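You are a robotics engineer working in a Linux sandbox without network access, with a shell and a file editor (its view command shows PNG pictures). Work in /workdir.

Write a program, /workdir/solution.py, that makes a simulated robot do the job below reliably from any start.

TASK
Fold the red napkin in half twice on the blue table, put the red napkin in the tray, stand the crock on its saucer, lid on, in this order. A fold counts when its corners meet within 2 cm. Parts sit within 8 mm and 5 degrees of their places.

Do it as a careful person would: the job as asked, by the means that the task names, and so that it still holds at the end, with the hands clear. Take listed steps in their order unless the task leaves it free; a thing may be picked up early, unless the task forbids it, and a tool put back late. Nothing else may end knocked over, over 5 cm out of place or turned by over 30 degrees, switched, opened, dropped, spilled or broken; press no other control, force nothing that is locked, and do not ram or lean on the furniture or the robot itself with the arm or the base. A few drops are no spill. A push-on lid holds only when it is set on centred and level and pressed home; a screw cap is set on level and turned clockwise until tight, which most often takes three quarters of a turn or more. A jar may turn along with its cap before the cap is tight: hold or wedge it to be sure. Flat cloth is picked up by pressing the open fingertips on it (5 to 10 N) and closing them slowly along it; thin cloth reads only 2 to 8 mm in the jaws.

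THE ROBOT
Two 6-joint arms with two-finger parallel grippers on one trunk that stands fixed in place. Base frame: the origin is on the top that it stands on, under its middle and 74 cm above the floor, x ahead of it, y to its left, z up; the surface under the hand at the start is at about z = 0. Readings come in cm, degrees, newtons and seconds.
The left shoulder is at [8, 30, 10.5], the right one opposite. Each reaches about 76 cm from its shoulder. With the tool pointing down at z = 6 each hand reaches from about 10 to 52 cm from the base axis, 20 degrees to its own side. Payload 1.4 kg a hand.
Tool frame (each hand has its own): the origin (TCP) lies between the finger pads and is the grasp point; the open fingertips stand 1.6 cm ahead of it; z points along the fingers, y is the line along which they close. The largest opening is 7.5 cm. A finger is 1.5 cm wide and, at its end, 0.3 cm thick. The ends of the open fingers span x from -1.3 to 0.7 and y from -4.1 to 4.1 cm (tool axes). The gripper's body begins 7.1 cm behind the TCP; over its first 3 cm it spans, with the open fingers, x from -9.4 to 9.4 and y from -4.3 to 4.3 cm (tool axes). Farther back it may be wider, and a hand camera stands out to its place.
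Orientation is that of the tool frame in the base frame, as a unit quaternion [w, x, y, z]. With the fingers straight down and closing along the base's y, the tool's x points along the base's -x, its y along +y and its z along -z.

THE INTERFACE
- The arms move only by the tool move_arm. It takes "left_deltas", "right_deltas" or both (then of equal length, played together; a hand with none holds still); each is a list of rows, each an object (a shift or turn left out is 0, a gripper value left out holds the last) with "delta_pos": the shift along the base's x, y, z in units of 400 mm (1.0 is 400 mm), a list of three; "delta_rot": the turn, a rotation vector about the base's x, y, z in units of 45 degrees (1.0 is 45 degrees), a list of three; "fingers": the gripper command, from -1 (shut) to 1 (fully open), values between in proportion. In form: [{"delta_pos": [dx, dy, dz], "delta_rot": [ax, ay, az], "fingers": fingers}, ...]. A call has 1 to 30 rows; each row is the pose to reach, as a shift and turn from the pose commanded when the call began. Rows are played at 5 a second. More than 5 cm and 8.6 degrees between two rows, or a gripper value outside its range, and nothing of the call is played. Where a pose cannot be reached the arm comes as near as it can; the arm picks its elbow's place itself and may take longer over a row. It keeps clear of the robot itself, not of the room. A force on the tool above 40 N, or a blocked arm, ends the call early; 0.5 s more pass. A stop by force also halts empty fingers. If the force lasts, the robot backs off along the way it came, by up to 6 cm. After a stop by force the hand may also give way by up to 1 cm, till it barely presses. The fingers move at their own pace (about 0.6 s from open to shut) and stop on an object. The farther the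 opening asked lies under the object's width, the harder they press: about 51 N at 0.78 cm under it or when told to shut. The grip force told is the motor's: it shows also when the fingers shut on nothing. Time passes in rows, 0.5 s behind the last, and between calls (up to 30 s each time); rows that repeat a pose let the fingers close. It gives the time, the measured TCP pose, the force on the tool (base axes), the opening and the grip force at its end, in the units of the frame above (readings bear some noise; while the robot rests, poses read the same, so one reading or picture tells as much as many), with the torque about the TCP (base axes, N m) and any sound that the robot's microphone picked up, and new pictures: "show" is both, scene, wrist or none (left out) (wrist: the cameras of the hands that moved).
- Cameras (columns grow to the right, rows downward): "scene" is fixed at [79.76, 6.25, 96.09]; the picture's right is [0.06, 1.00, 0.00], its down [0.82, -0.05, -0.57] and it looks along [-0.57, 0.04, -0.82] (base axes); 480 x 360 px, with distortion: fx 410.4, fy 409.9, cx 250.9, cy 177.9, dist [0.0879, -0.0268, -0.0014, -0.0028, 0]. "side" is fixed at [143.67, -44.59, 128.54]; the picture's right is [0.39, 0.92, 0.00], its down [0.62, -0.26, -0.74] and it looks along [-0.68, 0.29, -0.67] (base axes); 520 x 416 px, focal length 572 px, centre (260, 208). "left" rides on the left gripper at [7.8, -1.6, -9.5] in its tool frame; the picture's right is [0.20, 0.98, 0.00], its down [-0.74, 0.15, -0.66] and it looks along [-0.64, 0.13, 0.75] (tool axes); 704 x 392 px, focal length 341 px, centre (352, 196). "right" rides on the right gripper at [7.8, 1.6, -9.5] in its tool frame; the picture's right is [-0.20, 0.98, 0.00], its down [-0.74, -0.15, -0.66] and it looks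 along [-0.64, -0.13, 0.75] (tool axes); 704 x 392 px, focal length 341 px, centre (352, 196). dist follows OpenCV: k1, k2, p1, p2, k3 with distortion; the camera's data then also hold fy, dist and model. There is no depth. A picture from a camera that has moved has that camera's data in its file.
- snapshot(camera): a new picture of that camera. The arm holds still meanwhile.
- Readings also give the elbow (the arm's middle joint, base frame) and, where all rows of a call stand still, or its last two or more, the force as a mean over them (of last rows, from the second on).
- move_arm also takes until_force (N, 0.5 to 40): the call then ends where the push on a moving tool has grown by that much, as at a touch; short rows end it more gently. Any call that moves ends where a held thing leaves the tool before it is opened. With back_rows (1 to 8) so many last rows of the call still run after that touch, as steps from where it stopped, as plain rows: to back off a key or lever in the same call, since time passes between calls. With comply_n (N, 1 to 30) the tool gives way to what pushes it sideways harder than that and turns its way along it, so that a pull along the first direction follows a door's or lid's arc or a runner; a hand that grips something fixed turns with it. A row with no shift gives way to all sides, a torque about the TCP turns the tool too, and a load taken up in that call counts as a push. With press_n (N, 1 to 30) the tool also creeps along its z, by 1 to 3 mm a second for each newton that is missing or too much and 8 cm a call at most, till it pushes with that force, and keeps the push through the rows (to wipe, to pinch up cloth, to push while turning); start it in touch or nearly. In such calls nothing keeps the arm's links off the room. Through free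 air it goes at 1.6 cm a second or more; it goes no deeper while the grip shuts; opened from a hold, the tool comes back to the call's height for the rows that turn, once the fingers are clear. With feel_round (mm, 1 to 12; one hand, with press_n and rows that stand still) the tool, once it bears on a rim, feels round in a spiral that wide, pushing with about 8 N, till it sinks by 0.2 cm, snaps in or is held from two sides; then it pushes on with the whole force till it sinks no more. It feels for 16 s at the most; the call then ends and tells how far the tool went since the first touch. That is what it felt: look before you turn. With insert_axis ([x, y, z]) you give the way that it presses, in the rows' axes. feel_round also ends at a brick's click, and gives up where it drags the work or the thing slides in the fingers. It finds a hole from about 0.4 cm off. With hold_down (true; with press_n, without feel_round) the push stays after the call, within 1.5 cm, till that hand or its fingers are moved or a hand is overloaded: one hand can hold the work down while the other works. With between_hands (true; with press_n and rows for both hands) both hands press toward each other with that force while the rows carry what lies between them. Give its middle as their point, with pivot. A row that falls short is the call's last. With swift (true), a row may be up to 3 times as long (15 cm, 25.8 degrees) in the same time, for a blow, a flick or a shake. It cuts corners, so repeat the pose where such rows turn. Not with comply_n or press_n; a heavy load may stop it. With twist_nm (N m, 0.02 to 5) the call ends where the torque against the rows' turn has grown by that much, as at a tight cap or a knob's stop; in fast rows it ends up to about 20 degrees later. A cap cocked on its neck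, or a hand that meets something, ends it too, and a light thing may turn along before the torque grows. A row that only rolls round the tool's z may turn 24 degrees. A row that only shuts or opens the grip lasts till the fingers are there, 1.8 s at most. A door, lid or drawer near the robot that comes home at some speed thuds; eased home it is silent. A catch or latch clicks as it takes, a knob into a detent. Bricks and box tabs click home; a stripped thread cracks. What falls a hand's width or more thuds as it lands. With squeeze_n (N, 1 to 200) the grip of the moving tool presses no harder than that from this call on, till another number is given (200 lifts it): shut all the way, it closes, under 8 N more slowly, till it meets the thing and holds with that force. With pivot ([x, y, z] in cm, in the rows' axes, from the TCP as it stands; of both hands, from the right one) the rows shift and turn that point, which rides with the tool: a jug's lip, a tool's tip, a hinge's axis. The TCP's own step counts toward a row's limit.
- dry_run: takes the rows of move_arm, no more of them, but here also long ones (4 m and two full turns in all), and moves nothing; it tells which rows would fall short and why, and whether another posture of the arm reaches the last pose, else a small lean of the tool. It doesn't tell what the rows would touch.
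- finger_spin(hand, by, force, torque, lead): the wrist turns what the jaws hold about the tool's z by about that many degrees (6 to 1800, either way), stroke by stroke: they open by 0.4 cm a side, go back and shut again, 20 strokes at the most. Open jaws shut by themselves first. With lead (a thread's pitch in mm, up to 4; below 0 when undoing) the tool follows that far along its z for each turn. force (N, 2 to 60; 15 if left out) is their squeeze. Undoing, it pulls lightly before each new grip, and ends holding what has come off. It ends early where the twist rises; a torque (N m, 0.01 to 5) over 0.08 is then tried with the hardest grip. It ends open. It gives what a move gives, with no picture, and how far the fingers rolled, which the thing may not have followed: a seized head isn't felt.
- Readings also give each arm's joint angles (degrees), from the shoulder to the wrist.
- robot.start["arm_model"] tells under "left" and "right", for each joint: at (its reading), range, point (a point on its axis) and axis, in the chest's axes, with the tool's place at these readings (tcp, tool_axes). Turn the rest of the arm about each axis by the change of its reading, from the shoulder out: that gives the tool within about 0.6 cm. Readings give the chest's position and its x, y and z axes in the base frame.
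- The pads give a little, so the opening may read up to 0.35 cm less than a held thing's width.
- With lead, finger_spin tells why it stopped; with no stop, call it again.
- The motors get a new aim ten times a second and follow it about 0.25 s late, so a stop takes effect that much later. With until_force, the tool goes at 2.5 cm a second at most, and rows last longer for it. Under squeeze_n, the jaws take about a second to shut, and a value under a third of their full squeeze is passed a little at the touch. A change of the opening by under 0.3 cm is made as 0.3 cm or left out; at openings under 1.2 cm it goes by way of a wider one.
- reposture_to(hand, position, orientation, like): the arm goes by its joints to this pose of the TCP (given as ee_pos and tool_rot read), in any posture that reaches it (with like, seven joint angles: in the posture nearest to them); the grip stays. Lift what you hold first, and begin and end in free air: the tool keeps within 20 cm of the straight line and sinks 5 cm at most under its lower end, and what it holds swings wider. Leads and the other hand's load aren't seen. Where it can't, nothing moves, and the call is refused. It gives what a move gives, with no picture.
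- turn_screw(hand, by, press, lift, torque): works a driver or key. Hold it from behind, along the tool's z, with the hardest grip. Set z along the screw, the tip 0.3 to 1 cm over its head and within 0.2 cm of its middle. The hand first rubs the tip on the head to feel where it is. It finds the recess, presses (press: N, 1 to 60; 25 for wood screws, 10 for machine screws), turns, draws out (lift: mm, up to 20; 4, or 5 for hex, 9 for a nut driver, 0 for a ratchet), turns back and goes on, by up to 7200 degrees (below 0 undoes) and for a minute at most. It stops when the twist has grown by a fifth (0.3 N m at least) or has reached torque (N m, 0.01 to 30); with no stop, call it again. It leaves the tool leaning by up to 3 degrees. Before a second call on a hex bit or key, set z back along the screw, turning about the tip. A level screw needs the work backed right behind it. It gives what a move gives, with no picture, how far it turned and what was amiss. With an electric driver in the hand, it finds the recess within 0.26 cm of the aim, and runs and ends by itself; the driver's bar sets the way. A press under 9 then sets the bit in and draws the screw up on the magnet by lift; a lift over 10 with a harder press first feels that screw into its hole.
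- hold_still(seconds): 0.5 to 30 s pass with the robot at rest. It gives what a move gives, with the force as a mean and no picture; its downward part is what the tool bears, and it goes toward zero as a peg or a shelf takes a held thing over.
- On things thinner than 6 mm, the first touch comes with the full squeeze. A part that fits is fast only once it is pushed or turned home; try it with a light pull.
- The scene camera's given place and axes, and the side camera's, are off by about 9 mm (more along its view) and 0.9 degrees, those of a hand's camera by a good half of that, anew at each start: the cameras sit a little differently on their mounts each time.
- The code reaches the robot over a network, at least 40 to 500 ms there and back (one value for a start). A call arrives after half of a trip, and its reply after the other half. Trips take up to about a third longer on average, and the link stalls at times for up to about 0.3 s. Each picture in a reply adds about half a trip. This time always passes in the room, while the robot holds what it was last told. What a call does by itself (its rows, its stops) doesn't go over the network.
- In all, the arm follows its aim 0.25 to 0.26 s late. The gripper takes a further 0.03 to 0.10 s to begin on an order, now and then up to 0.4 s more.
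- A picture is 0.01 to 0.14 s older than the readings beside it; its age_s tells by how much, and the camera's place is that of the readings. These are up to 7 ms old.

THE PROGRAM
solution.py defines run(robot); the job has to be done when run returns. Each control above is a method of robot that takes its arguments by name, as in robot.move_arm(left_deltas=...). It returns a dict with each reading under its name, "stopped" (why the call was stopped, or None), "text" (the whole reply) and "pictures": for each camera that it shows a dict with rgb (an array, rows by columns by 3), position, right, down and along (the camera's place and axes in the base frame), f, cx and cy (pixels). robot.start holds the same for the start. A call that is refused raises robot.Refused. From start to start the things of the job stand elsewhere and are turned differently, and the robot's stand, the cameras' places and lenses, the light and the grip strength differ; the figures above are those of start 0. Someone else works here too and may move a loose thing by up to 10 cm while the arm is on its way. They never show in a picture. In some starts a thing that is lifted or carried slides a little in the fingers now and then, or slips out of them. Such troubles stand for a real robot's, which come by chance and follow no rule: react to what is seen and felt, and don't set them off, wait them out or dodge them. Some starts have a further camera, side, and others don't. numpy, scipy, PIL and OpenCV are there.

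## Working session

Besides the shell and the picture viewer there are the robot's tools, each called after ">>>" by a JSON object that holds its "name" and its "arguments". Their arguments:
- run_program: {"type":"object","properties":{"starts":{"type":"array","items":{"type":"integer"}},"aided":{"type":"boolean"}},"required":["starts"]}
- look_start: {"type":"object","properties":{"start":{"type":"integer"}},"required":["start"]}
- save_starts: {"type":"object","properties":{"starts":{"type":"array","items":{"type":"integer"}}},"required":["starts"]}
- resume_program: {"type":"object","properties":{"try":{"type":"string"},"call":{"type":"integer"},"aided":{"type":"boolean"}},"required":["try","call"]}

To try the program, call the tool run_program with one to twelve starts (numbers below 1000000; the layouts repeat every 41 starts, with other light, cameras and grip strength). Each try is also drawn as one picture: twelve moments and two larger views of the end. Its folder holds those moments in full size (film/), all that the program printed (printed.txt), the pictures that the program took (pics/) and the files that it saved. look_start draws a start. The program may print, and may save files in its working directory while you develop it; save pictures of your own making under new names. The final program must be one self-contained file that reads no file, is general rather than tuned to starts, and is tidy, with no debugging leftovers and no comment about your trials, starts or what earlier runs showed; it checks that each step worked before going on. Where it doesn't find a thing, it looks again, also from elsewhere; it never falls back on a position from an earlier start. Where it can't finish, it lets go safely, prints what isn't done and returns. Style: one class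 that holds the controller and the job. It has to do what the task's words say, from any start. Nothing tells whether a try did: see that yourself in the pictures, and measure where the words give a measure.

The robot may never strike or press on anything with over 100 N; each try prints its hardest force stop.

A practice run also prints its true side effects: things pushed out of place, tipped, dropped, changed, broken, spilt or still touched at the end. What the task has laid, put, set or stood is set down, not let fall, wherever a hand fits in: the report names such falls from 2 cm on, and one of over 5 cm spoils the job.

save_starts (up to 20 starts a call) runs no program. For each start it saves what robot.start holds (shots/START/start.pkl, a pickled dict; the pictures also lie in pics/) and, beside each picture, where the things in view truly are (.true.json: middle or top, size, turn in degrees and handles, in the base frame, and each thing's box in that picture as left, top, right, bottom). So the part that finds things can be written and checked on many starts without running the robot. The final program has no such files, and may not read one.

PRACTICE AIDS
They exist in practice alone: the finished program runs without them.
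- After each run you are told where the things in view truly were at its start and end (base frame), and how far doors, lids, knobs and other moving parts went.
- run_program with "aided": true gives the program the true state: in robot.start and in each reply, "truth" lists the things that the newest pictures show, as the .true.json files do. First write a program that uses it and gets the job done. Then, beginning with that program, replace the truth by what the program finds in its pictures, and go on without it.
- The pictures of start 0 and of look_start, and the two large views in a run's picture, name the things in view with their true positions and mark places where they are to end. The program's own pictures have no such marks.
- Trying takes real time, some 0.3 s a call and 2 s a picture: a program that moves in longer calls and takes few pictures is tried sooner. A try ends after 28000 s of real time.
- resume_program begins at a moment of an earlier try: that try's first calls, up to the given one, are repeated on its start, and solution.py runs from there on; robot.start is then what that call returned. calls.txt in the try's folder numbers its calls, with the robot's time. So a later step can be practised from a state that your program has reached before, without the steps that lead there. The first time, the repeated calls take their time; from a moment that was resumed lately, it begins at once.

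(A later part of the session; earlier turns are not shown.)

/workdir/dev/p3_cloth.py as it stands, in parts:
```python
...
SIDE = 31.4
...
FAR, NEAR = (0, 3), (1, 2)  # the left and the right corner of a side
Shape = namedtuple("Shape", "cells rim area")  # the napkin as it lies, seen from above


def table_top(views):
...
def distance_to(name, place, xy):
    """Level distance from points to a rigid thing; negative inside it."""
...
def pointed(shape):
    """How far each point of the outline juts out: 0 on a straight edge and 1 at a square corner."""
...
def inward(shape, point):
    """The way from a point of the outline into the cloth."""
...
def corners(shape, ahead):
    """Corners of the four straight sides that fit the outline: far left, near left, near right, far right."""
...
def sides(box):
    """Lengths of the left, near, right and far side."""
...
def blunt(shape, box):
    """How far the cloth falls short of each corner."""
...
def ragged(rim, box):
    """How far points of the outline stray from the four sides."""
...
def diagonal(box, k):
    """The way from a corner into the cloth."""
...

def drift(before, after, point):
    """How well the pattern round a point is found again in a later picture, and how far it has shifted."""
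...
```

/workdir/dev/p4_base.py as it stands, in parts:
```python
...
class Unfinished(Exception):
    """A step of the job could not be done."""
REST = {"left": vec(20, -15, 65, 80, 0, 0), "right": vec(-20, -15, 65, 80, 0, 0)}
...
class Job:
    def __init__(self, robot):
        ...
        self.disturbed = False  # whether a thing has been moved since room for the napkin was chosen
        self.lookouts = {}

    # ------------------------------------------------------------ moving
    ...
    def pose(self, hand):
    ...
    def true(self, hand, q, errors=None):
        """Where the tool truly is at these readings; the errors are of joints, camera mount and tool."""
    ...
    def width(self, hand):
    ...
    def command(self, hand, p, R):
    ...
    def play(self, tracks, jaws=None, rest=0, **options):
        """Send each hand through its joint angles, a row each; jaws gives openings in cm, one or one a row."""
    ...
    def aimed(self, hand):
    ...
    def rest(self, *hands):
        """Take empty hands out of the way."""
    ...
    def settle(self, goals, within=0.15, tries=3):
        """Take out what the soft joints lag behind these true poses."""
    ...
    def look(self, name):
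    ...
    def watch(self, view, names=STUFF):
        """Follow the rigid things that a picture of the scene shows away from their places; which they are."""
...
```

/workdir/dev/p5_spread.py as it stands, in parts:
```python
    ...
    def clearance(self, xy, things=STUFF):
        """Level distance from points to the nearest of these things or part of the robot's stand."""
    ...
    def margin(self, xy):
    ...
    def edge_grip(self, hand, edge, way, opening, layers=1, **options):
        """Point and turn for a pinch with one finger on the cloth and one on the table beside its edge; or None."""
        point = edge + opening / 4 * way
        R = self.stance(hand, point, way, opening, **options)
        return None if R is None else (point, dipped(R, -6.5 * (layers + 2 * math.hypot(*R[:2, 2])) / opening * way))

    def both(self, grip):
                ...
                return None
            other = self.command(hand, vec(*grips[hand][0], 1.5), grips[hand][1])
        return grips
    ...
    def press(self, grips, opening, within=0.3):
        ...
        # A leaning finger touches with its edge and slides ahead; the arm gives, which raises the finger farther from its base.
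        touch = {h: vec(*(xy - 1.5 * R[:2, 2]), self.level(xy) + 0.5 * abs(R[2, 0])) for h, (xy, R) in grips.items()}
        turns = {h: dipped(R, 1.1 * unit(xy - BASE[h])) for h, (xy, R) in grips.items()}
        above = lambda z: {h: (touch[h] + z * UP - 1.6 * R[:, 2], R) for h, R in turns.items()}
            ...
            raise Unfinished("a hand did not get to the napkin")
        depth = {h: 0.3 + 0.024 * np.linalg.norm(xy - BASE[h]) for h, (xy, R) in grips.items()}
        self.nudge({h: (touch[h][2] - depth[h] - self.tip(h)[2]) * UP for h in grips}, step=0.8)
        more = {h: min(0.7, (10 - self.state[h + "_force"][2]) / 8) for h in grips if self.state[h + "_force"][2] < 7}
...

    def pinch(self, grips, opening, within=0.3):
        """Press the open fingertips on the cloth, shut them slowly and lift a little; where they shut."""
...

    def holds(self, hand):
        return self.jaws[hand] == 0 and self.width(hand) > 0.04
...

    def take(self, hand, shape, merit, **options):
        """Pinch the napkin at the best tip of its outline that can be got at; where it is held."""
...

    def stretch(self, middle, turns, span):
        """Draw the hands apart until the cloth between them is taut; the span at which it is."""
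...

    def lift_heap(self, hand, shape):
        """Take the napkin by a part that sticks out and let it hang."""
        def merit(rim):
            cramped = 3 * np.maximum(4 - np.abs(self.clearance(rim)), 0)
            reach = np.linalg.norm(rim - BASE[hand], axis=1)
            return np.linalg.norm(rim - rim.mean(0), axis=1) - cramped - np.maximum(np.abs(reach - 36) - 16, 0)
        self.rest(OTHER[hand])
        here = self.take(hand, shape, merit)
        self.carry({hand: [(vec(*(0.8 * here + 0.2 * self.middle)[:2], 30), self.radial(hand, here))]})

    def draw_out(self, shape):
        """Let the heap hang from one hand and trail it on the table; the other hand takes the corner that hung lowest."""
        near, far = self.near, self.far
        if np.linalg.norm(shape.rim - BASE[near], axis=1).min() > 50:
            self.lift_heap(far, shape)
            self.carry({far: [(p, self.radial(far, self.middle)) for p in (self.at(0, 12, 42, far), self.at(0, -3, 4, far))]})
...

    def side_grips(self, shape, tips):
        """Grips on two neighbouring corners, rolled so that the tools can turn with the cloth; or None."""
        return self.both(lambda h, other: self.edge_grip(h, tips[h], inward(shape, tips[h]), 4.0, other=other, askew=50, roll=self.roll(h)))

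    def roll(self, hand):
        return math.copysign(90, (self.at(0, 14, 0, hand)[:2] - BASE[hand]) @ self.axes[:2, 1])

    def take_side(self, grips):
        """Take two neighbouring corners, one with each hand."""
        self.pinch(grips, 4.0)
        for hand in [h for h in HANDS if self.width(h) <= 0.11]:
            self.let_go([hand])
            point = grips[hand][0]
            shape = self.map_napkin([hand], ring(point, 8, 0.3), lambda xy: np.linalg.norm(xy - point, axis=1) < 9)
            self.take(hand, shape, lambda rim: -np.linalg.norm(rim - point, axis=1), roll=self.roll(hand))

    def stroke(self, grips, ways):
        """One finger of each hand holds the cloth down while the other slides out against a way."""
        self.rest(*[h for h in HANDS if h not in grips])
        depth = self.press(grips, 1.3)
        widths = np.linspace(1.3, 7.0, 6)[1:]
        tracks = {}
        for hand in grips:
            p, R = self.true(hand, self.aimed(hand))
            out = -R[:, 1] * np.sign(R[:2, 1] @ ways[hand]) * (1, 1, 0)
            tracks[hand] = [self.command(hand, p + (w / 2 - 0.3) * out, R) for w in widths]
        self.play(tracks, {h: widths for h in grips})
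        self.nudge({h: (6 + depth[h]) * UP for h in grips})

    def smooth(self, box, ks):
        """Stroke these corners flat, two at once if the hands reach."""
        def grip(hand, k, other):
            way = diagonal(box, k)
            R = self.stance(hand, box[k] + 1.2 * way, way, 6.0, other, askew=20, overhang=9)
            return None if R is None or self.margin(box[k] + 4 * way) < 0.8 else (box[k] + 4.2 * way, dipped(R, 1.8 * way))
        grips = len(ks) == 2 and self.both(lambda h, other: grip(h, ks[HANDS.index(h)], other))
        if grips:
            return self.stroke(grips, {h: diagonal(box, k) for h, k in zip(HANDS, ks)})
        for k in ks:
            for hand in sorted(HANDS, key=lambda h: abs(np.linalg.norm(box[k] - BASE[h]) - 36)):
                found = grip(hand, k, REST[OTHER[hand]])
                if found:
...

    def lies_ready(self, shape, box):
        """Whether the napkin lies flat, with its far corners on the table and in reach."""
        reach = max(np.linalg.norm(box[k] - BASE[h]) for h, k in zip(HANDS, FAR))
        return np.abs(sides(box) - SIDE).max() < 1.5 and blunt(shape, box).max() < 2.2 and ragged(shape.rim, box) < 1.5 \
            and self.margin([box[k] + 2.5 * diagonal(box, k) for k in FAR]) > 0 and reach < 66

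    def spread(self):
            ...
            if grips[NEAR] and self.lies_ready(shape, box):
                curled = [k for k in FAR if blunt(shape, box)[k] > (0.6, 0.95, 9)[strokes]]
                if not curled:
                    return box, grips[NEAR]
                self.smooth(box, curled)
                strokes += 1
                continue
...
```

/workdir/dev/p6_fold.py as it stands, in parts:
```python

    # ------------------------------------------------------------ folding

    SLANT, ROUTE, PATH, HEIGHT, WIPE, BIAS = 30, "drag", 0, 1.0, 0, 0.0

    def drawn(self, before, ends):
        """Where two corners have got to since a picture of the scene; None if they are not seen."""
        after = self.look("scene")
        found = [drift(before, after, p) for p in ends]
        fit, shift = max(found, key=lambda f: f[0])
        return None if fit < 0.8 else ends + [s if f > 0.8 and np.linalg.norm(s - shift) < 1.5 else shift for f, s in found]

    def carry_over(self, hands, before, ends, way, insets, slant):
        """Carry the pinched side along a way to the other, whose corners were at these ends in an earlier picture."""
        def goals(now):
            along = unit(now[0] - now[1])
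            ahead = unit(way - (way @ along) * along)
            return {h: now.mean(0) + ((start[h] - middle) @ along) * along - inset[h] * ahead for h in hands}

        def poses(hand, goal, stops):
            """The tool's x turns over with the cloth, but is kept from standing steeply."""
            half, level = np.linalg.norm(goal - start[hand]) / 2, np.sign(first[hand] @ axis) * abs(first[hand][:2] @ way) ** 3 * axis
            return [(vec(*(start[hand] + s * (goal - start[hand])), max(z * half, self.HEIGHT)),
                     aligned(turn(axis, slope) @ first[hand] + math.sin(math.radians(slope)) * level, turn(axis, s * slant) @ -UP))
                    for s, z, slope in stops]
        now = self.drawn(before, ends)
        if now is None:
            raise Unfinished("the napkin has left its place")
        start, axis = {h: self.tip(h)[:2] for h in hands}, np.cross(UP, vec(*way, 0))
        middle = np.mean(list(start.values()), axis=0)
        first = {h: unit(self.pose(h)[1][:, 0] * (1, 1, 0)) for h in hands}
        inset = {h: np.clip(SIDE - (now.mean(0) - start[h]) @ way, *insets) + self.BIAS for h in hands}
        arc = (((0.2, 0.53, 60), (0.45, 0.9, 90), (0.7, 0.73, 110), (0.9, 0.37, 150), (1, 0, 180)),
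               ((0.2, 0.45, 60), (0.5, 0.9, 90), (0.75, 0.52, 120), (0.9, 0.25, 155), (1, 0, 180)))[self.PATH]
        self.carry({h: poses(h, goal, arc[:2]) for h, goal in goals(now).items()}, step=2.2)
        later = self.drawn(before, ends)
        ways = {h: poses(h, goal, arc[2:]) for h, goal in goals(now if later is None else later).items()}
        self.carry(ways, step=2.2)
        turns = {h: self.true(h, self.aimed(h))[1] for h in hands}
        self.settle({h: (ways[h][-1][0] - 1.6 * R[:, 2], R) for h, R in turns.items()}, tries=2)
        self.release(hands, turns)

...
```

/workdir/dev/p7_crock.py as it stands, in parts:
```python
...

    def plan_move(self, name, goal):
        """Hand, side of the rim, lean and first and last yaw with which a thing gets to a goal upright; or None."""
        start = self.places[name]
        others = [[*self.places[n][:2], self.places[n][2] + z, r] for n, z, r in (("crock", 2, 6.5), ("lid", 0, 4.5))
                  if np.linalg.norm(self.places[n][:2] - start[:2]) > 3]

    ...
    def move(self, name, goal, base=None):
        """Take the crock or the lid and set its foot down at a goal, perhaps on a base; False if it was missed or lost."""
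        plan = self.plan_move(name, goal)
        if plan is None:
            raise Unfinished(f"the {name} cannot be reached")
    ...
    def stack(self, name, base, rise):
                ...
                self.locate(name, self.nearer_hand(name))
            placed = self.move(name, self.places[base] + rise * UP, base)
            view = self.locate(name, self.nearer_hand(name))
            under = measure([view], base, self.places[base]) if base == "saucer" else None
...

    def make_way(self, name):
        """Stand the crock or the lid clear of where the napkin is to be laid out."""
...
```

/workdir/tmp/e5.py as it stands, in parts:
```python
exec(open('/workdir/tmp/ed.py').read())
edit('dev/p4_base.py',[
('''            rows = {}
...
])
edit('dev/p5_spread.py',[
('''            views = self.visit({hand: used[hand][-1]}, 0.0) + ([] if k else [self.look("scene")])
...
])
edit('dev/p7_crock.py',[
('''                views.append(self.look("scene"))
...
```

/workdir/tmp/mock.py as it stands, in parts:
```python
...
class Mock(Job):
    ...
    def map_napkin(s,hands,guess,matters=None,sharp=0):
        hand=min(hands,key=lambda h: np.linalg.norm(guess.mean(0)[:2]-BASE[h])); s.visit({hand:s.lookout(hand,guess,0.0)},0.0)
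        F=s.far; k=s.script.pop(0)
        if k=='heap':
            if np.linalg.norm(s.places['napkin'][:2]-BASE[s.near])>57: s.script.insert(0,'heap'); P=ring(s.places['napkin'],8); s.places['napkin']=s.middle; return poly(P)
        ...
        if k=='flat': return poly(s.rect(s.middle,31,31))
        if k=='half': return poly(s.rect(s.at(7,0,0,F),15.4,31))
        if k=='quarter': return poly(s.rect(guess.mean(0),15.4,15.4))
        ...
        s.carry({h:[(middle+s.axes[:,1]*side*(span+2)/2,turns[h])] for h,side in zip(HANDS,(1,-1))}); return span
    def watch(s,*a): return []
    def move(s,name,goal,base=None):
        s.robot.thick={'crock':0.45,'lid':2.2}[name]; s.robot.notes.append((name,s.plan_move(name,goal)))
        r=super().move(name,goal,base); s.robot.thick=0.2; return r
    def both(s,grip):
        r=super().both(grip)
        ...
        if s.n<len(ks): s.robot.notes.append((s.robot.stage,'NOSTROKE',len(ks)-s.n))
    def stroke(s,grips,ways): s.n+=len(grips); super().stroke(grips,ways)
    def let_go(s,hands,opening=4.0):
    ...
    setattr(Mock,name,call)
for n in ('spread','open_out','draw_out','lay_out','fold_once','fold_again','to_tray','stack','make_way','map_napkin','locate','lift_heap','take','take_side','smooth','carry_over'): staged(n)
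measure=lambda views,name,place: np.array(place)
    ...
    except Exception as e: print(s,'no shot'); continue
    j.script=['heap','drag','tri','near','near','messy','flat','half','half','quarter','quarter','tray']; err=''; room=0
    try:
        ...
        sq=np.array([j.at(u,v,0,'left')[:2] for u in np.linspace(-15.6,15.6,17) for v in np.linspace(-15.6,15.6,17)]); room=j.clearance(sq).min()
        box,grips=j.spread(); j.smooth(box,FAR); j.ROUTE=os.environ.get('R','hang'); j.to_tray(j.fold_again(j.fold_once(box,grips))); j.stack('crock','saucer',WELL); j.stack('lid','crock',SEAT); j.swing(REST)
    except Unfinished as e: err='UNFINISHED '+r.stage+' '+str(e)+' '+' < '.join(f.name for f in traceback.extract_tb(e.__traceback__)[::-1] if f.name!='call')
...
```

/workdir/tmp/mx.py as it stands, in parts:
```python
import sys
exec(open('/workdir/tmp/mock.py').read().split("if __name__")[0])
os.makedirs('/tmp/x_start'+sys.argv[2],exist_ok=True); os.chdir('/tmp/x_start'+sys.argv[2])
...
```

View /workdir/tmp/m.png

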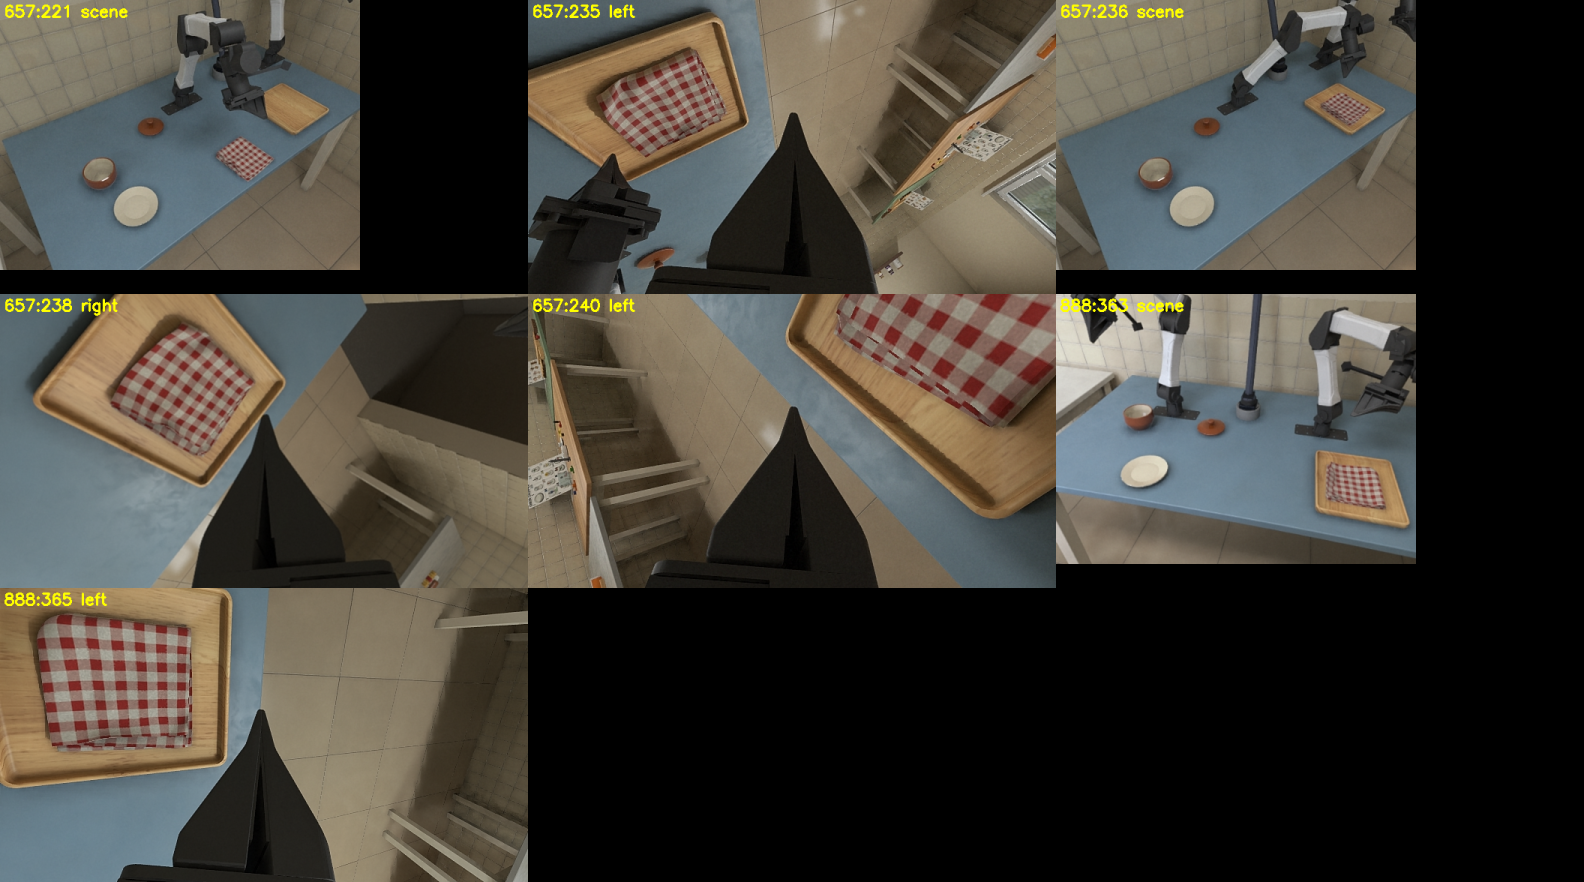

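```bash
cd /workdir; cat > tmp/e1.py <<'E'
exec(open('/workdir/tmp/ed.py').read())
edit('dev/p3_cloth.py',[
('''Shape = namedtuple("Shape", "cells rim area")  # the napkin as it lies, seen from above
''','''Shape = namedtuple("Shape", "cells rim area")  # the napkin as it lies, seen from above
Grip = namedtuple("Grip", "point turn way")  # where and how the fingers are set down, and the way into the cloth
'''),
('''def drift(before''','''def border(box):
    """Points along the four sides."""
    return np.linspace(box, np.roll(box, -1, 0), 8, endpoint=False).reshape(-1, 2)


def square_to(ends, way):
    """The direction of the side between two corners, and the one square to it that is nearest a way."""
    along = unit(ends[0] - ends[1])
    return np.array([along, unit(way - (way @ along) * along)])


def drift(before''')])
edit('dev/p4_base.py',[
('''        self.lookouts = {}
''','''        self.loose = None  # where the open corner of the folded napkin lies
        self.lookouts = {}
''')])
edit('dev/p5_spread.py',[
('''        """Point and turn for a pinch with one finger''','''        """The grip with one finger'''),
('''(point, dipped(R, -6.5 * (layers + 2 * math.hypot(*R[:2, 2])) / opening * way))''','''Grip(point, dipped(R, -6.5 * (layers + 2 * math.hypot(*R[:2, 2])) / opening * way), way)'''),
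('''vec(*grips[hand][0], 1.5), grips[hand][1])''','''vec(*grips[hand].point, 1.5), grips[hand].turn)'''),
('''for h, (xy, R) in grips.items()}
        turns = {h: dipped(R, 1.1 * unit(xy - BASE[h])) for h, (xy, R) in grips.items()}''','''for h, (xy, R, _) in grips.items()}
        turns = {h: dipped(R, 1.1 * unit(xy - BASE[h])) for h, (xy, R, _) in grips.items()}'''),
('''np.linalg.norm(xy - BASE[h]) for h, (xy, R) in grips.items()}
        self.nudge''','''np.linalg.norm(grip.point - BASE[h]) for h, grip in grips.items()}
        self.nudge'''),
('''point = grips[hand][0]''','''point = grips[hand].point'''),
])
between('dev/p5_spread.py','    def pinch(self','    def holds(self','''    def slide(self, grips, widths, share=0.5):
        """Take the pressed fingers through these openings while the one farther into the cloth stays; where that one is."""
        tracks, spots = {}, {}
        for hand, grip in grips.items():
            p, R = self.true(hand, self.aimed(hand))
            inner = R[:, 1] * np.sign(R[:2, 1] @ grip.way) * (1, 1, 0)
            spots[hand] = self.tip(hand) + self.jaws[hand] / 2 * inner
            tracks[hand] = [self.command(hand, p + share * (self.jaws[hand] - w) * inner, R) for w in widths]
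        self.play(tracks, {h: widths for h in grips})
        return spots

    def pinch(self, grips, opening, within=0.3):
        """Press the open fingertips on the cloth, shut them slowly and lift a little; where the cloth was taken."""
        depth = self.press(grips, opening, within)
        self.holding.update(grips)
        spots = self.slide(grips, np.r_[np.linspace(opening, 1.3, math.ceil((opening - 1.3) / 1.1) + 1)[1:], 0, 0, 0])
        self.nudge({h: vec(*grip.way, 2.5 + depth[h]) for h, grip in grips.items()})
        return spots

''')
between('dev/p5_spread.py','    def take(self','    def stretch(self','''    def take(self, hand, shape, merit, inset=0.0, **options):
        """Pinch the napkin at, or so far inside, the best tip of its outline that can be got at; where it is held."""
        for opening, layers in ((4.0, 1), (5.0, 1.8), (6.0, 2.5), (4.5, 0.7)):
            score = merit(shape.rim) + 6 * pointed(shape)
            for _ in range(12):
                tip = shape.rim[score.argmax()]
                way = inward(shape, tip)
                grip = self.edge_grip(hand, tip + inset * way, way, opening, 0 if inset else layers, **options)
                if grip:
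                    break
                score[np.linalg.norm(shape.rim - tip, axis=1) < 3] -= 100
            else:
                break
            spot = self.pinch({hand: grip}, opening)[hand]
            if self.width(hand) > 0.11:
                return spot
            self.let_go([hand])
            shape = self.map_napkin([hand], ring(tip, 8, 0.3), lambda xy: np.linalg.norm(xy - tip, axis=1) < 9)
        raise Unfinished("the napkin could not be pinched")

''')
between('dev/p5_spread.py','    def lift_heap(self','    def draw_out(self','''    def lift_heap(self, hand, shape):
        """Take the napkin by a part that sticks out or, if it is folded, by its top layer, and let it hang."""
        def merit(rim):
            cramped = 3 * np.maximum(4 - np.abs(self.clearance(rim)), 0)
            reach = np.linalg.norm(rim - BASE[hand], axis=1)
            return np.linalg.norm(rim - rim.mean(0), axis=1) - cramped - np.maximum(np.abs(reach - 36) - 16, 0)
        self.rest(OTHER[hand])
        loose, self.loose = self.loose, None
        if loose is None:
            here = self.take(hand, shape, merit)
        else:
            here = self.take(hand, shape, lambda rim: -np.linalg.norm(rim - loose, axis=1), inset=2.8)
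        self.carry({hand: [(vec(*(0.8 * here + 0.2 * self.middle)[:2], 30), self.radial(hand, here))]})

''')
between('dev/p5_spread.py','    def side_grips(self','    def roll(self','''    def side_grips(self, shape, tips):
        """Grips on two neighbouring corners, rolled so that the tools can turn with the cloth; or None."""
        return self.both(lambda h, other: self.edge_grip(h, tips[h], inward(shape, tips[h]), self.OPENING,
                                                         other=other, askew=50, roll=self.roll(h)))

''')
between('dev/p5_spread.py','    def take_side(self','    def lies_ready(self','''    def take_side(self, grips):
        """Take two neighbouring corners, one with each hand; where they are held."""
        spots = self.pinch(grips, self.OPENING, within=0.2)
        for hand in [h for h in HANDS if self.width(h) <= 0.11]:
            self.let_go([hand])
            point = grips[hand].point
            shape = self.map_napkin([hand], ring(point, 8, 0.3), lambda xy: np.linalg.norm(xy - point, axis=1) < 9)
            spots[hand] = self.take(hand, shape, lambda rim: -np.linalg.norm(rim - point, axis=1), roll=self.roll(hand))
        return spots

    def stroke(self, grips):
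        """One finger of each hand holds the cloth down while the other slides out toward its edge."""
        self.rest(*[h for h in HANDS if h not in grips])
        depth = self.press(grips, 1.3)
        self.slide(grips, np.linspace(1.3, 7.0, 6)[1:], share=0.65)
        self.nudge({h: (6 + depth[h]) * UP for h in grips})

    def smooth(self, box, ks):
        """Stroke these corners flat, two at once if the hands reach."""
        def grip(hand, k, other):
            way = diagonal(box, k)
            R = self.stance(hand, box[k] + 1.2 * way, way, 6.0, other, askew=20, overhang=9)
            return None if R is None or self.margin(box[k] + 4 * way) < 0.8 else Grip(box[k] + 4.2 * way, dipped(R, 1.8 * way), way)
        grips = len(ks) == 2 and self.both(lambda h, other: grip(h, ks[HANDS.index(h)], other))
        if grips:
            return self.stroke(grips)
        for k in ks:
            for hand in sorted(HANDS, key=lambda h: abs(np.linalg.norm(box[k] - BASE[h]) - 36)):
                found = grip(hand, k, REST[OTHER[hand]])
                if found:
                    self.stroke({hand: found})
                    break

''')
edit('dev/p5_spread.py',[
('blunt(shape, box).max() < 2.2 and ragged(shape.rim, box) < 1.5','blunt(shape, box).max() < 2.6 and ragged(shape.rim, box) < 1.6'),
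('reach < 66','reach < 71'),
('''                curled = [k for k in FAR if blunt(shape, box)[k] > (0.6, 0.95, 9)[strokes]]
                if not curled:
                    return box, grips[NEAR]
                self.smooth(box, curled)
''','''                curled = blunt(shape, box) > vec(0.6, 1.2, 1.2, 0.6) + (0, 0.4, 9)[strokes]
                if not curled.any():
                    return box, grips[NEAR]
                for ks in (FAR, NEAR):
                    self.smooth(box, [k for k in ks if curled[k]])
'''),
])
open('/workdir/dev/p6_fold.py','w').write('''
    # ------------------------------------------------------------ folding

    OPENING, ROUTE, HEIGHT = 4.0, None, 2.3

    def drawn(self, before, ends):
        """Where two corners have got to since a picture of the scene; None if they are not seen."""
        after = self.look("scene")
        found = [drift(before, after, p) for p in ends]
        fit, shift = max(found, key=lambda f: f[0])
        return None if fit < 0.8 else ends + [s if f > 0.8 and np.linalg.norm(s - shift) < 1.9 else shift for f, s in found]

    def carry_over(self, spots, before, starts, ends, short):
        """Carry the side between the corners starts, pinched at these spots, over to that between the ends.

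        The ends lay there in the picture before. Each spot is let go above its mirror image, or so much short of it.
        """
        def goals(now):
            offsets = [square_to(starts, way) @ (spots[h][:2] - starts[k]) for k, h in enumerate(hands)]
            return {h: now[k] + (offsets[k] * (1, -1) - (0, short)) @ square_to(now, way) for k, h in enumerate(hands)}

        def poses(hand, goal, stops):
            """The tool's x turns over with the cloth, but is kept from standing steeply."""
            start, x = spots[hand][:2], first[hand]
            half, level = np.linalg.norm(goal - start) / 2, np.sign(x @ axis) * abs(x[:2] @ way) ** 3 * axis
            return [(vec(*(start + s * (goal - start)), max(z * half, self.HEIGHT)),
                     aligned(turn(axis, slope) @ x + math.sin(math.radians(slope)) * level, turn(axis, 30 * s) @ -UP))
                    for s, z, slope in stops]
        hands = [h for h in HANDS if h in spots]
        way = square_to(starts + ends, ends.mean(0) - starts.mean(0))[1]
        axis = np.cross(UP, vec(*way, 0))
        first = {h: unit(self.pose(h)[1][:, 0] * (1, 1, 0)) for h in hands}
        now = self.drawn(before, ends)
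        if now is None:
            raise Unfinished("the napkin has left its place")
        self.carry({h: poses(h, goal, ((0.2, 0.45, 60), (0.5, 0.9, 90))) for h, goal in goals(now).items()}, step=2.2)
        later = self.drawn(before, ends)
        now = now if later is None else later
        ways = {h: poses(h, goal, ((0.75, 0.52, 120), (0.9, 0.25, 155), (1, 0, 180))) for h, goal in goals(now).items()}
        self.carry(ways, step=2.2)
        turns = {h: self.true(h, self.aimed(h))[1] for h in hands}
        self.settle({h: (ways[h][-1][0] - 1.6 * R[:, 2], R) for h, R in turns.items()}, tries=2)
        self.release(hands)
        return now

    def release(self, hands):
        self.let_go(hands, 3.0)

    def folded(self, middle, ahead, length, height):
        """The outline and the corners of the folded napkin."""
        shape = self.map_napkin(HANDS, ring(middle, 0.4 * length + 4, height), sharp=6.0)
        return shape, corners(shape, ahead)

    def check(self, shape, box, length):
        if np.abs(sides(box) - (SIDE / 2, length, SIDE / 2, length)).max() > 1.3 or ragged(shape.rim, box) > 1.0:
            raise Unfinished("the napkin's corners do not meet")

    def fold_once(self, box, grips):
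        """Carry the near corners of the flat napkin over to the far ones; its corners then."""
        way = unit(box[0] + box[3] - box[1] - box[2])
        middle = box.mean(0) + SIDE / 4 * way
        self.rest(*HANDS)
        before = self.look("scene")
        self.carry_over(self.take_side(grips), before, box[list(NEAR)], box[list(FAR)], 0.3 * self.HEIGHT)
        self.loose = box[FAR[HANDS.index(self.near)]]
        shape, box = self.folded(middle, way, SIDE, 0.6)
        self.check(shape, box, SIDE)
        return box

    def second_folds(self, box, shifts):
        """Ways to fold the doubled napkin after shifting it, best first: shift, hand, grip, and the corners of both ends."""
        def strain(hand, point):
            return max(0, abs(np.linalg.norm(point - BASE[hand]) - 33) - 9)
        options, taker = [], self.nearer_hand("tray")
        for n, shift in enumerate(shifts):
            edge = border(box + shift)
            passing = min(self.clearance(border(box + s * shift)).min() for s in (0.25, 0.5, 0.75, 1))
            if not shift.any() or passing > min(1, self.clearance(border(box)).min() - 0.3) and self.margin(edge) > 0:
                cost = 3 * max(0, 3.5 - self.clearance(edge).min()) + 0.1 * np.linalg.norm(shift) + 2 * shift.any()
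                for ks in ([0, 1, 3, 2], [3, 2, 0, 1]):
                    start, end = (box[ks] + shift).reshape(2, 2, 2)
                    onward = strain(taker, end[0]) + 0.2 * np.linalg.norm(end[0] - self.places["tray"][:2])
                    options += [(cost + strain(h, start.mean(0)) + strain(h, end.mean(0)) + onward, n, h, ks) for h in HANDS]
        for _, n, hand, ks in sorted(options)[:60]:
            start, end = (box[ks] + shifts[n]).reshape(2, 2, 2)
            way, rested = square_to(start, end[0] - start[0])[1], REST[OTHER[hand]]
            grip = self.edge_grip(hand, start.mean(0), way, 6.0, 2, other=rested, askew=10)
            if grip and self.stance(hand, end.mean(0) - 4 * way, way, 3.0, rested, askew=10) is not None:
                yield shifts[n], hand, grip, start, end

    def draw_in(self, box):
        """With the fingertips slide the doubled napkin to where it is best folded again; its corners then."""
        axes = square_to(box[[0, 3]], box[0] - box[1])
        shifts = [vec(aside, -ahead) @ axes for ahead in range(0, 17, 2) for aside in range(-8, 9, 2)]
        shift = next(self.second_folds(box, shifts), [np.zeros(2)])[0]
        point = box.mean(0) + 2.5 * unit(shift)
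        for hand in sorted(HANDS, key=lambda h: np.linalg.norm(point - BASE[h])) * bool(shift.any()):
            R = self.stance(hand, point, axes[0], 7.5, REST[OTHER[hand]], askew=30)
            if R is not None:
                self.rest(OTHER[hand])
                depth = self.press({hand: Grip(point, R, axes[0])}, 7.5)[hand]
                self.nudge({hand: vec(*shift, 0)}, step=1.2)
                self.nudge({hand: (7 + depth) * UP})
                self.loose = self.loose + shift
                return self.folded(box.mean(0) + shift, axes[1], SIDE, 0.6)[1]
        return box

    def fold_again(self, box):
        """Carry one end of the doubled napkin over to the other; the corners then, the open one first."""
        box = self.draw_in(box)
        self.smooth(box, FAR)
        box = self.folded(box.mean(0), box[0] - box[1], SIDE, 0.6)[1]
        _, hand, grip, start, end = next(self.second_folds(box, [np.zeros(2)]), [None] * 5)
        if hand is None:
            raise Unfinished("the doubled napkin is out of reach")
        self.rest(*HANDS)
        before = self.look("scene")
        spots = self.pinch({hand: grip}, 6.0, within=0.15)
        if self.width(hand) <= 0.11:
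            raise Unfinished("the doubled napkin could not be pinched")
        end = self.carry_over(spots, before, start, end, 0.0)
        return self.tidied(end.mean(0) - SIDE / 4 * grip.way, end[0], 1.0)

    def tidied(self, middle, corner, height):
        """Stroke the open corner of the twice folded napkin flat and check the folds; its corners, the open one first."""
        for last in (False, True):
            shape, box = self.folded(middle, corner - middle, SIDE / 2, height)
            box = np.roll(box, -np.linalg.norm(box - corner, axis=1).argmin(), 0)
            self.loose = box[0]
            if not last:
                self.smooth(box, [0])
        self.check(shape, box, SIDE / 2)
        return box

    def to_tray(self, box):
        """Take the folded napkin by its four corners together and lay it in the middle of the tray."""
        inner = diagonal(box, 0)
        for hand in sorted(HANDS, key=lambda h: max(np.linalg.norm(p[:2] - BASE[h]) for p in (box[0], self.places["tray"]))):
            grip = self.edge_grip(hand, box[0], inner, 6.0, 3, other=REST[OTHER[hand]], askew=20)
            if grip:
                break
        else:
            raise Unfinished("the folded napkin is out of reach")
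        self.rest(OTHER[hand])
        self.locate("tray", hand)
        tray = self.places["tray"]
        middle, out = vec(*tray[:2], self.level(tray)), vec(*-inner, 0)
        spot = self.pinch({hand: grip}, 6.0)[hand] * (1, 1, 0)
        if self.width(hand) <= 0.11:
            raise Unfinished("the folded napkin could not be pinched")
        R, passed = self.pose(hand)[1], np.linspace(box.mean(0), tray[:2], 20)
        hang = self.ROUTE == "hang" or self.clearance(passed, RIMS).min() < 8 or unit(middle - spot) @ out < -0.2
        ways = [turn(UP, tray[2] + 45 + 90 * k)[:, 0] for k in range(4)]
        upright = lambda way: tool(heading(R[:, 1]) - 90 + heading(way) - heading(out))
        rolled = lambda way: abs(joints(hand, middle + 7 * way + 3 * UP, upright(way))[5])
        way = max(ways, key=lambda w: w @ (out + (not hang) * unit(middle - spot)) - max(0, rolled(w) - 105) / 20)
        end, slanted = middle + 6.6 * way, turn(np.cross(UP, way), 30) @ upright(way)
        if hang:
            top = end - 18 * way
            self.carry({hand: [(spot - 5 * out + 14 * UP, R), (spot - 5 * out + 28 * UP, R)]}, step=3.0)
            self.carry({hand: [(top + 28 * UP, upright(way)), (top + 19 * UP, upright(way))]}, step=3.0, rest=3)
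            self.carry({hand: [(end + s * (top - end) + (2.7 + 15.3 * s ** 1.15) * UP, slanted) for s in (0.75, 0.5, 0.25, 0)]}, step=2.2)
        else:
            via = end - min(16, 0.5 * np.linalg.norm(end - spot)) * way
            self.carry({hand: [(spot + 3 * out + 7.5 * UP, R), (via + 7 * UP, slanted),
                               (end - 6 * way + 5 * UP, slanted), (end + 2.7 * UP, slanted)]}, step=2.2)
        self.release([hand])
        box = self.tidied(middle[:2], (middle + 11 * way)[:2], 1.6)
        if distance_to("tray", tray, box).max() > -0.6:
            raise Unfinished("the napkin did not get into the tray")
        return box
''')
edit('dev/p7_crock.py',[
('''    def plan_move(self, name, goal):
        """Hand, side of the rim, lean and first and last yaw with which a thing gets to a goal upright; or None."""
        start = self.places[name]
''','''    def plan_move(self, name, start, goal):
        """Hand, side of the rim, lean and first and last yaw with which a thing gets to a goal upright; or None."""
'''),
('''                  if np.linalg.norm(self.places[n][:2] - start[:2]) > 3]''','''                  if n != name and np.linalg.norm(self.places[n][:2] - start[:2]) > 3]'''),
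('''        plan = self.plan_move(name, goal)
''','''        plan = self.plan_move(name, self.places[name], goal)
'''),
('''            placed = self.move(name, self.places[base] + rise * UP, base)
''','''            goal = self.places[base] + rise * UP
            if self.plan_move(name, self.places[name], goal) is None:
                reach = lambda xy: np.linalg.norm(xy - BASE[self.nearer_hand(base)], axis=2)
                self.park(name, lambda xy: np.abs(reach(xy) - 38), goal)
                self.locate(name, self.nearer_hand(name))
            placed = self.move(name, goal, base)
''')])
between('dev/p7_crock.py','    def make_way(self',None,'''    def park(self, name, cost, goal=None):
        """Stand the crock or the lid at a free place of little cost, from which it gets on to a goal if one is given."""
        xy, room = self.room([n for n in STUFF if n != name])
        cost = cost(xy) + 0.3 * np.linalg.norm(xy - self.places[name][:2], axis=2) + 6 * np.maximum(SIZES[name][0] + 3 - room, 0)
        free = [vec(*p, 0) for p in xy.reshape(-1, 2)[np.argsort(cost.ravel())[:3000:40]]]
        for _ in range(4):
            self.locate(name, self.nearer_hand(name))
            place = next((p for p in free if self.plan_move(name, self.places[name], p)
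                          and (goal is None or self.plan_move(name, p, goal))), None)
            if place is None or self.move(name, place):
                return

    def make_way(self, name):
        """Stand the crock or the lid clear of the napkin and of where that is to be laid out."""
        def cost(xy):
            beside = np.abs((xy - self.middle[:2]) @ self.axes[:2, :2]).max(2) - SIDE / 2 - 3
            apart = np.linalg.norm(xy - self.places["napkin"][:2], axis=2) - 11
            return 6 * np.maximum(SIZES[name][0] + 3 - np.minimum(beside, apart), 0)
        self.park(name, cost)
''')
edit('tmp/mock.py',[
("s.plan_move(name,goal)))","s.plan_move(name,s.places[name],goal)))"),
("def stroke(s,grips,ways): s.n+=len(grips); super().stroke(grips,ways)","def stroke(s,grips): s.n+=len(grips); super().stroke(grips)"),
("if k=='half': return poly(s.rect(s.at(7,0,0,F),15.4,31))","if k=='half': return poly(s.rect(guess.mean(0),15.4,31))"),
("'half','half','quarter','quarter','tray']","]+['half']*9"),
("j.ROUTE=os.environ.get('R','hang'); j.to_tray(j.fold_again(j.fold_once(box,grips)));","j.smooth(box,NEAR); j.ROUTE=os.environ.get('R'); j.to_tray(j.fold_again(j.fold_once(box,grips)));"),
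("F=s.far; k=s.script.pop(0)","F=s.far; k=s.script.pop(0)\n        if k=='half' and guess[0,2]>0.9: k='quarter' if guess[0,2]<1.5 else 'tray'"),
("    def watch(s,*a): return []","    def watch(s,*a): return []\n    def second_folds(s,box,shifts):\n        for r in super().second_folds(box,shifts):\n            if len(shifts)>1: s.robot.notes.append(('shift',r[0].round().tolist(),r[1][0],r[3].mean(0).round().tolist(),r[4].mean(0).round().tolist()))\n            yield r"),
("'carry_over'): staged","'carry_over','draw_in'): staged"),
])
E
python3 tmp/e1.py && dev/build.sh && python3 tmp/undef.py; python3 tmp/mock.py 0 1 2>&1 | cut -c1-700
```

```text
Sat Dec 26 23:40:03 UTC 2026
attrs set()
unused ['__init__']
0 [37.5 11.5] 0 l room 3.7 t 349 cpu 4  spread2 lean [1, 1]; carry_2 lean [17, 28]; shift [-14.0, 2.0] l [31.0, -2.0] [31.0, 29.0]; carry_1 lean [30]; to_tra1 lean [11]; crock (right, -1, 0, 0, 0); lid (right, -1, 0, -60, -80);
1 [ 32.5 -27.5] 5 r room 3.6 t 361 cpu 5  open_out self left; spread2 lean [1, 1]; carry_2 lean [35, 16]; shift [-16.0, -1.0] r [26.0, -44.0] [23.0, -13.0]; carry_1 lean [29]; to_tra1 lean [13]; crock (right, -1, 25, -40, -40); lid (right, -1, 35, -40, -20);
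```

```bash
cd /workdir; bash tmp/mockall.sh | sed 's/spread2 \[[0-9,]*\];//'
```

```text
0 [37.5 11.5] 0 l room 3.7 t 349 cpu 4  carry_2 [17,28]; shift [-14.0,2.0] l [31.0,-2.0] [31.0,29.0]; carry_1 [30]; to_tra1 [11]; 
1 [ 32.5 -27.5] 5 r room 3.6 t 361 cpu 5 open_out self left;  carry_2 [35,16]; shift [-16.0,-1.0] r [26.0,-44.0] [23.0,-13.0]; carry_1 [29]; to_tra1 [13]; 
2 [32. 12.5] 0 l room 4.2 t 358 cpu 4 open_out self left;  take_side self left; carry_2 [22,24]; shift [-8.0,-0.0] l [32.0,-3.0] [32.0,28.0]; carry_1 [30]; to_tra1 [15]; 
3 [33. 9.5] 0 l room 2.9 t 350 cpu 4 open_out self left;  carry_2 [19,23]; shift [-12.0,0.0] l [29.0,-6.0] [29.0,25.0]; carry_1 [30]; to_tra1 [20]; 
4 [33. 9.] -5 l room 1.8 t 349 cpu 4  carry_2 [18,24]; shift [-12.0,1.0] l [27.0,-6.0] [30.0,25.0]; carry_1 [30]; to_tra1 [20]; 
5 [37. 13.5] 0 l room 4.1 t 345 cpu 4  carry_2 [16,30]; shift [-8.0,4.0] l [37.0,2.0] [37.0,33.0]; carry_1 [30]; to_tra1 [7]; 
6 [31. 30.] -5 l room 3.5 t 365 cpu 9 lid (left,-1,15,-40,-40);  spread self right; carry_2 [16,34]; shift [-7.0,9.0] l [30.0,22.0] [33.0,53.0]; carry_1 [28]; to_tra1 [14]; smooth NOSTROKE 1; 
7 [38. 16.5] 0 l room 0.9 t 348 cpu 4  carry_2 [18,33]; shift [-10.0,-0.0] l [36.0,1.0] [36.0,32.0]; smooth NOGRIP; smooth NOSTROKE 1; carry_1 [30]; to_tra1 [10]; 
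8 [ 31.5 -27.5] 5 r room 3.6 t 366 cpu 5 lay_out self left;  carry_2 [34,16]; shift [-14.0,-1.0] r [27.0,-44.0] [24.0,-13.0]; carry_1 [29]; to_tra1 [13]; 
9 [37.5 0. ] 0 l room 4.0 t 365 cpu 4  carry_2 [21,21]; shift [-16.0,-8.0] r [29.0,-24.0] [29.0,8.0]; carry_1 [18]; to_tra1 [19]; 
10 [ 33. -21.] 0 r room 3.4 t 358 cpu 4  carry_2 [32,13]; shift [-12.0,-0.0] r [29.0,-37.0] [29.0,-5.0]; carry_1 [29]; to_tra1 [30]; 
11 [38. 0.] 0 l room 3.5 t 352 cpu 4  carry_2 [21,21]; shift [-16.0,4.0] l [30.0,-12.0] [30.0,20.0]; carry_1 [31]; to_tra1 [19]; 
12 [37.5 12. ] 0 l room 0.1 t 354 cpu 4  carry_2 [17,28]; shift [-16.0,-0.0] l [29.0,-4.0] [29.0,28.0]; smooth NOGRIP; smooth NOSTROKE 1; carry_1 [30]; to_tra1 [14]; 
13 [38.5 13.5] 0 l room 2.8 t 350 cpu 4  carry_2 [16,31]; shift [-10.0,4.0] l [36.0,2.0] [36.0,33.0]; carry_1 [30]; to_tra1 [7]; 
14 [32.5 21.5] 0 l room 3.8 t 190 cpu 5 UNFINISHED smooth reach right [16.71 7.08 -0.35] r 39 az 74 y [-0.91 -0.42 0.02] z [-0.07 0.09 -0.99] command < slide < stroke < stroke < smooth < smooth < <module> lid (left,-1,0,0,0); 
15 [33.5 9. ] 0 l room 2.9 t 349 cpu 4  carry_2 [19,23]; shift [-12.0,-0.0] l [29.0,-7.0] [29.0,25.0]; carry_1 [30]; to_tra1 [20]; 
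16 [30. -1.] 0 r room 3.2 t 360 cpu 4  carry_2 [22,22]; shift [-12.0,-0.0] r [26.0,-17.0] [26.0,15.0]; carry_1 [13]; to_tra1 [26]; 
17 [ 32.5 -15.5] 0 r room 3.9 t 411 cpu 8 
18 [ 35.5 -18.5] 0 r room 0.6 t 354 cpu 4  spread NOGRIP; carry_2 [33,18]; shift [-14.0,-0.0] r [29.0,-34.0] [29.0,-3.0]; smooth NOGRIP; smooth NOSTROKE 1; carry_1 [28]; to_tra1 [30]; 
19 [30.5 16. ] 0 l room 0.8 t 246 cpu 5 UNFINISHED to_tray the folded napkin is out of reach to_tray < <module> lay_out self left; open_out self left;  spread NOGRIP; carry_2 [21,25]; shift [0.0,0.0] l [38.0,0.0] [38.0,32.0]; carry_1 [3
20 [29.5 29. ] -5 l room 1.6 t 349 cpu 7 lay_out gap 2.5; lay_out self right; open_out self right;  take_side self right; spread gap 3.0; smooth NOGRIP; smooth NOSTROKE 1; carry_2 [17,15]; shift [-2.0,2.0] l [34.0,15.0] [37.0,46.0]; car
21 [30. 1.] 0 l room 1.2 t 362 cpu 4  carry_2 [22,22]; shift [-0.0,-6.0] r [38.0,-21.0] [38.0,11.0]; carry_1 [20]; to_tra1 [26]; 
22 [33. 9.] 0 l room 3.3 t 350 cpu 4 open_out self left;  carry_2 [19,22]; shift [-12.0,0.0] l [29.0,-7.0] [29.0,25.0]; carry_1 [30]; to_tra1 [20]; 
23 [35. 11.] 0 l room 1.4 t 349 cpu 4  spread NOGRIP; smooth NOGRIP; smooth NOSTROKE 1; carry_2 [18,14]; shift [-10.0,-2.0] l [33.0,-7.0] [33.0,25.0]; carry_1 [30]; to_tra1 [20]; 
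24 [ 32.5 -21.5] 0 r room 3.9 t 356 cpu 5  carry_2 [32,15]; shift [-12.0,-0.0] r [28.0,-37.0] [28.0,-6.0]; carry_1 [29]; to_tra1 [30]; 
25 [29. 7.5] 0 l room 2.7 t 349 cpu 4 open_out self left;  smooth ROW right 0.7 10.5; carry_2 [23,22]; shift [-6.0,6.0] l [31.0,-2.0] [31.0,29.0]; carry_1 [30]; to_tra1 [20]; 
26 [37. 3.5] 0 l room 3.8 t 358 cpu 4  carry_2 [19,22]; shift [-16.0,0.0] l [29.0,-12.0] [29.0,19.0]; carry_1 [31]; to_tra1 [19]; 
27 [34. 9.5] 0 l room 2.4 t 354 cpu 4  smooth NOGRIP; smooth NOSTROKE 1; carry_2 [19,23]; shift [-12.0,-0.0] l [30.0,-6.0] [30.0,25.0]; carry_1 [30]; to_tra1 [20]; 
28 [35.5 1. ] 0 l room 4.0 t 361 cpu 4  carry_2 [20,20]; shift [-16.0,2.0] l [27.0,-13.0] [27.0,19.0]; carry_1 [31]; to_tra1 [19]; 
29 [33.5 -9. ] 0 r room 2.8 t 386 cpu 5  carry_2 [23,19]; shift [-12.0,-2.0] r [29.0,-27.0] [29.0,5.0]; carry_1 [21]; to_tra1 [14]; smooth NOSTROKE 1; 
30 [36.5 0. ] 0 l room 4.0 t 363 cpu 4  carry_2 [20,20]; shift [-16.0,-8.0] r [28.0,-24.0] [28.0,8.0]; carry_1 [19]; to_tra1 [19]; 
31 [ 32. -27.] 5 r room 3.0 t 365 cpu 5 lay_out self left; open_out self left;  carry_2 [34,16]; shift [-14.0,-1.0] r [27.0,-43.0] [25.0,-12.0]; carry_1 [29]; to_tra1 [13]; 
32 [ 38. -18.5] 0 r room 0.5 t 388 cpu 5  carry_2 [26,17]; shift [-14.0,-2.0] r [32.0,-36.0] [32.0,-5.0]; carry_1 [28]; to_tra1 [12]; smooth NOSTROKE 1; 
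33 [33.5 10. ] 0 l room 2.4 t 356 cpu 4  carry_2 [19,23]; shift [-12.0,-0.0] l [29.0,-6.0] [29.0,26.0]; carry_1 [30]; to_tra1 [20]; 
34 [39.5 -4.5] 0 r room 1.9 t 352 cpu 4  carry_2 [25,18]; shift [-14.0,-6.0] r [33.0,-26.0] [33.0,5.0]; carry_1 [21]; to_tra1 [24]; 
35 [ 32.5 -21.5] 0 r room 3.8 t 357 cpu 4  carry_2 [32,15]; shift [-12.0,-0.0] r [28.0,-37.0] [28.0,-6.0]; carry_1 [29]; to_tra1 [30]; 
36 [33.5 8.5] 0 l room 2.7 t 353 cpu 4  smooth NOGRIP; smooth NOSTROKE 1; carry_2 [19,22]; shift [-12.0,0.0] l [29.0,-7.0] [29.0,24.0]; carry_1 [30]; to_tra1 [20]; 
37 [36.5 18. ] -5 l room 3.4 t 350 cpu 5  carry_2 [16,31]; shift [-8.0,1.0] l [35.0,3.0] [38.0,34.0]; carry_1 [30]; to_tra1 [7]; 
38 [30. 33.5] 0 l room 3.6 t 342 cpu 7  carry_2 [16,44]; shift [-6.0,4.0] l [32.0,22.0] [32.0,53.0]; carry_1 [29]; to_tra1 [14]; smooth NOSTROKE 1; 
39 [39. 5.] 0 l room 2.3 t 356 cpu 4  carry_2 [19,23]; shift [-14.0,-2.0] l [33.0,-13.0] [33.0,19.0]; carry_1 [30]; to_tra1 [19]; 
```

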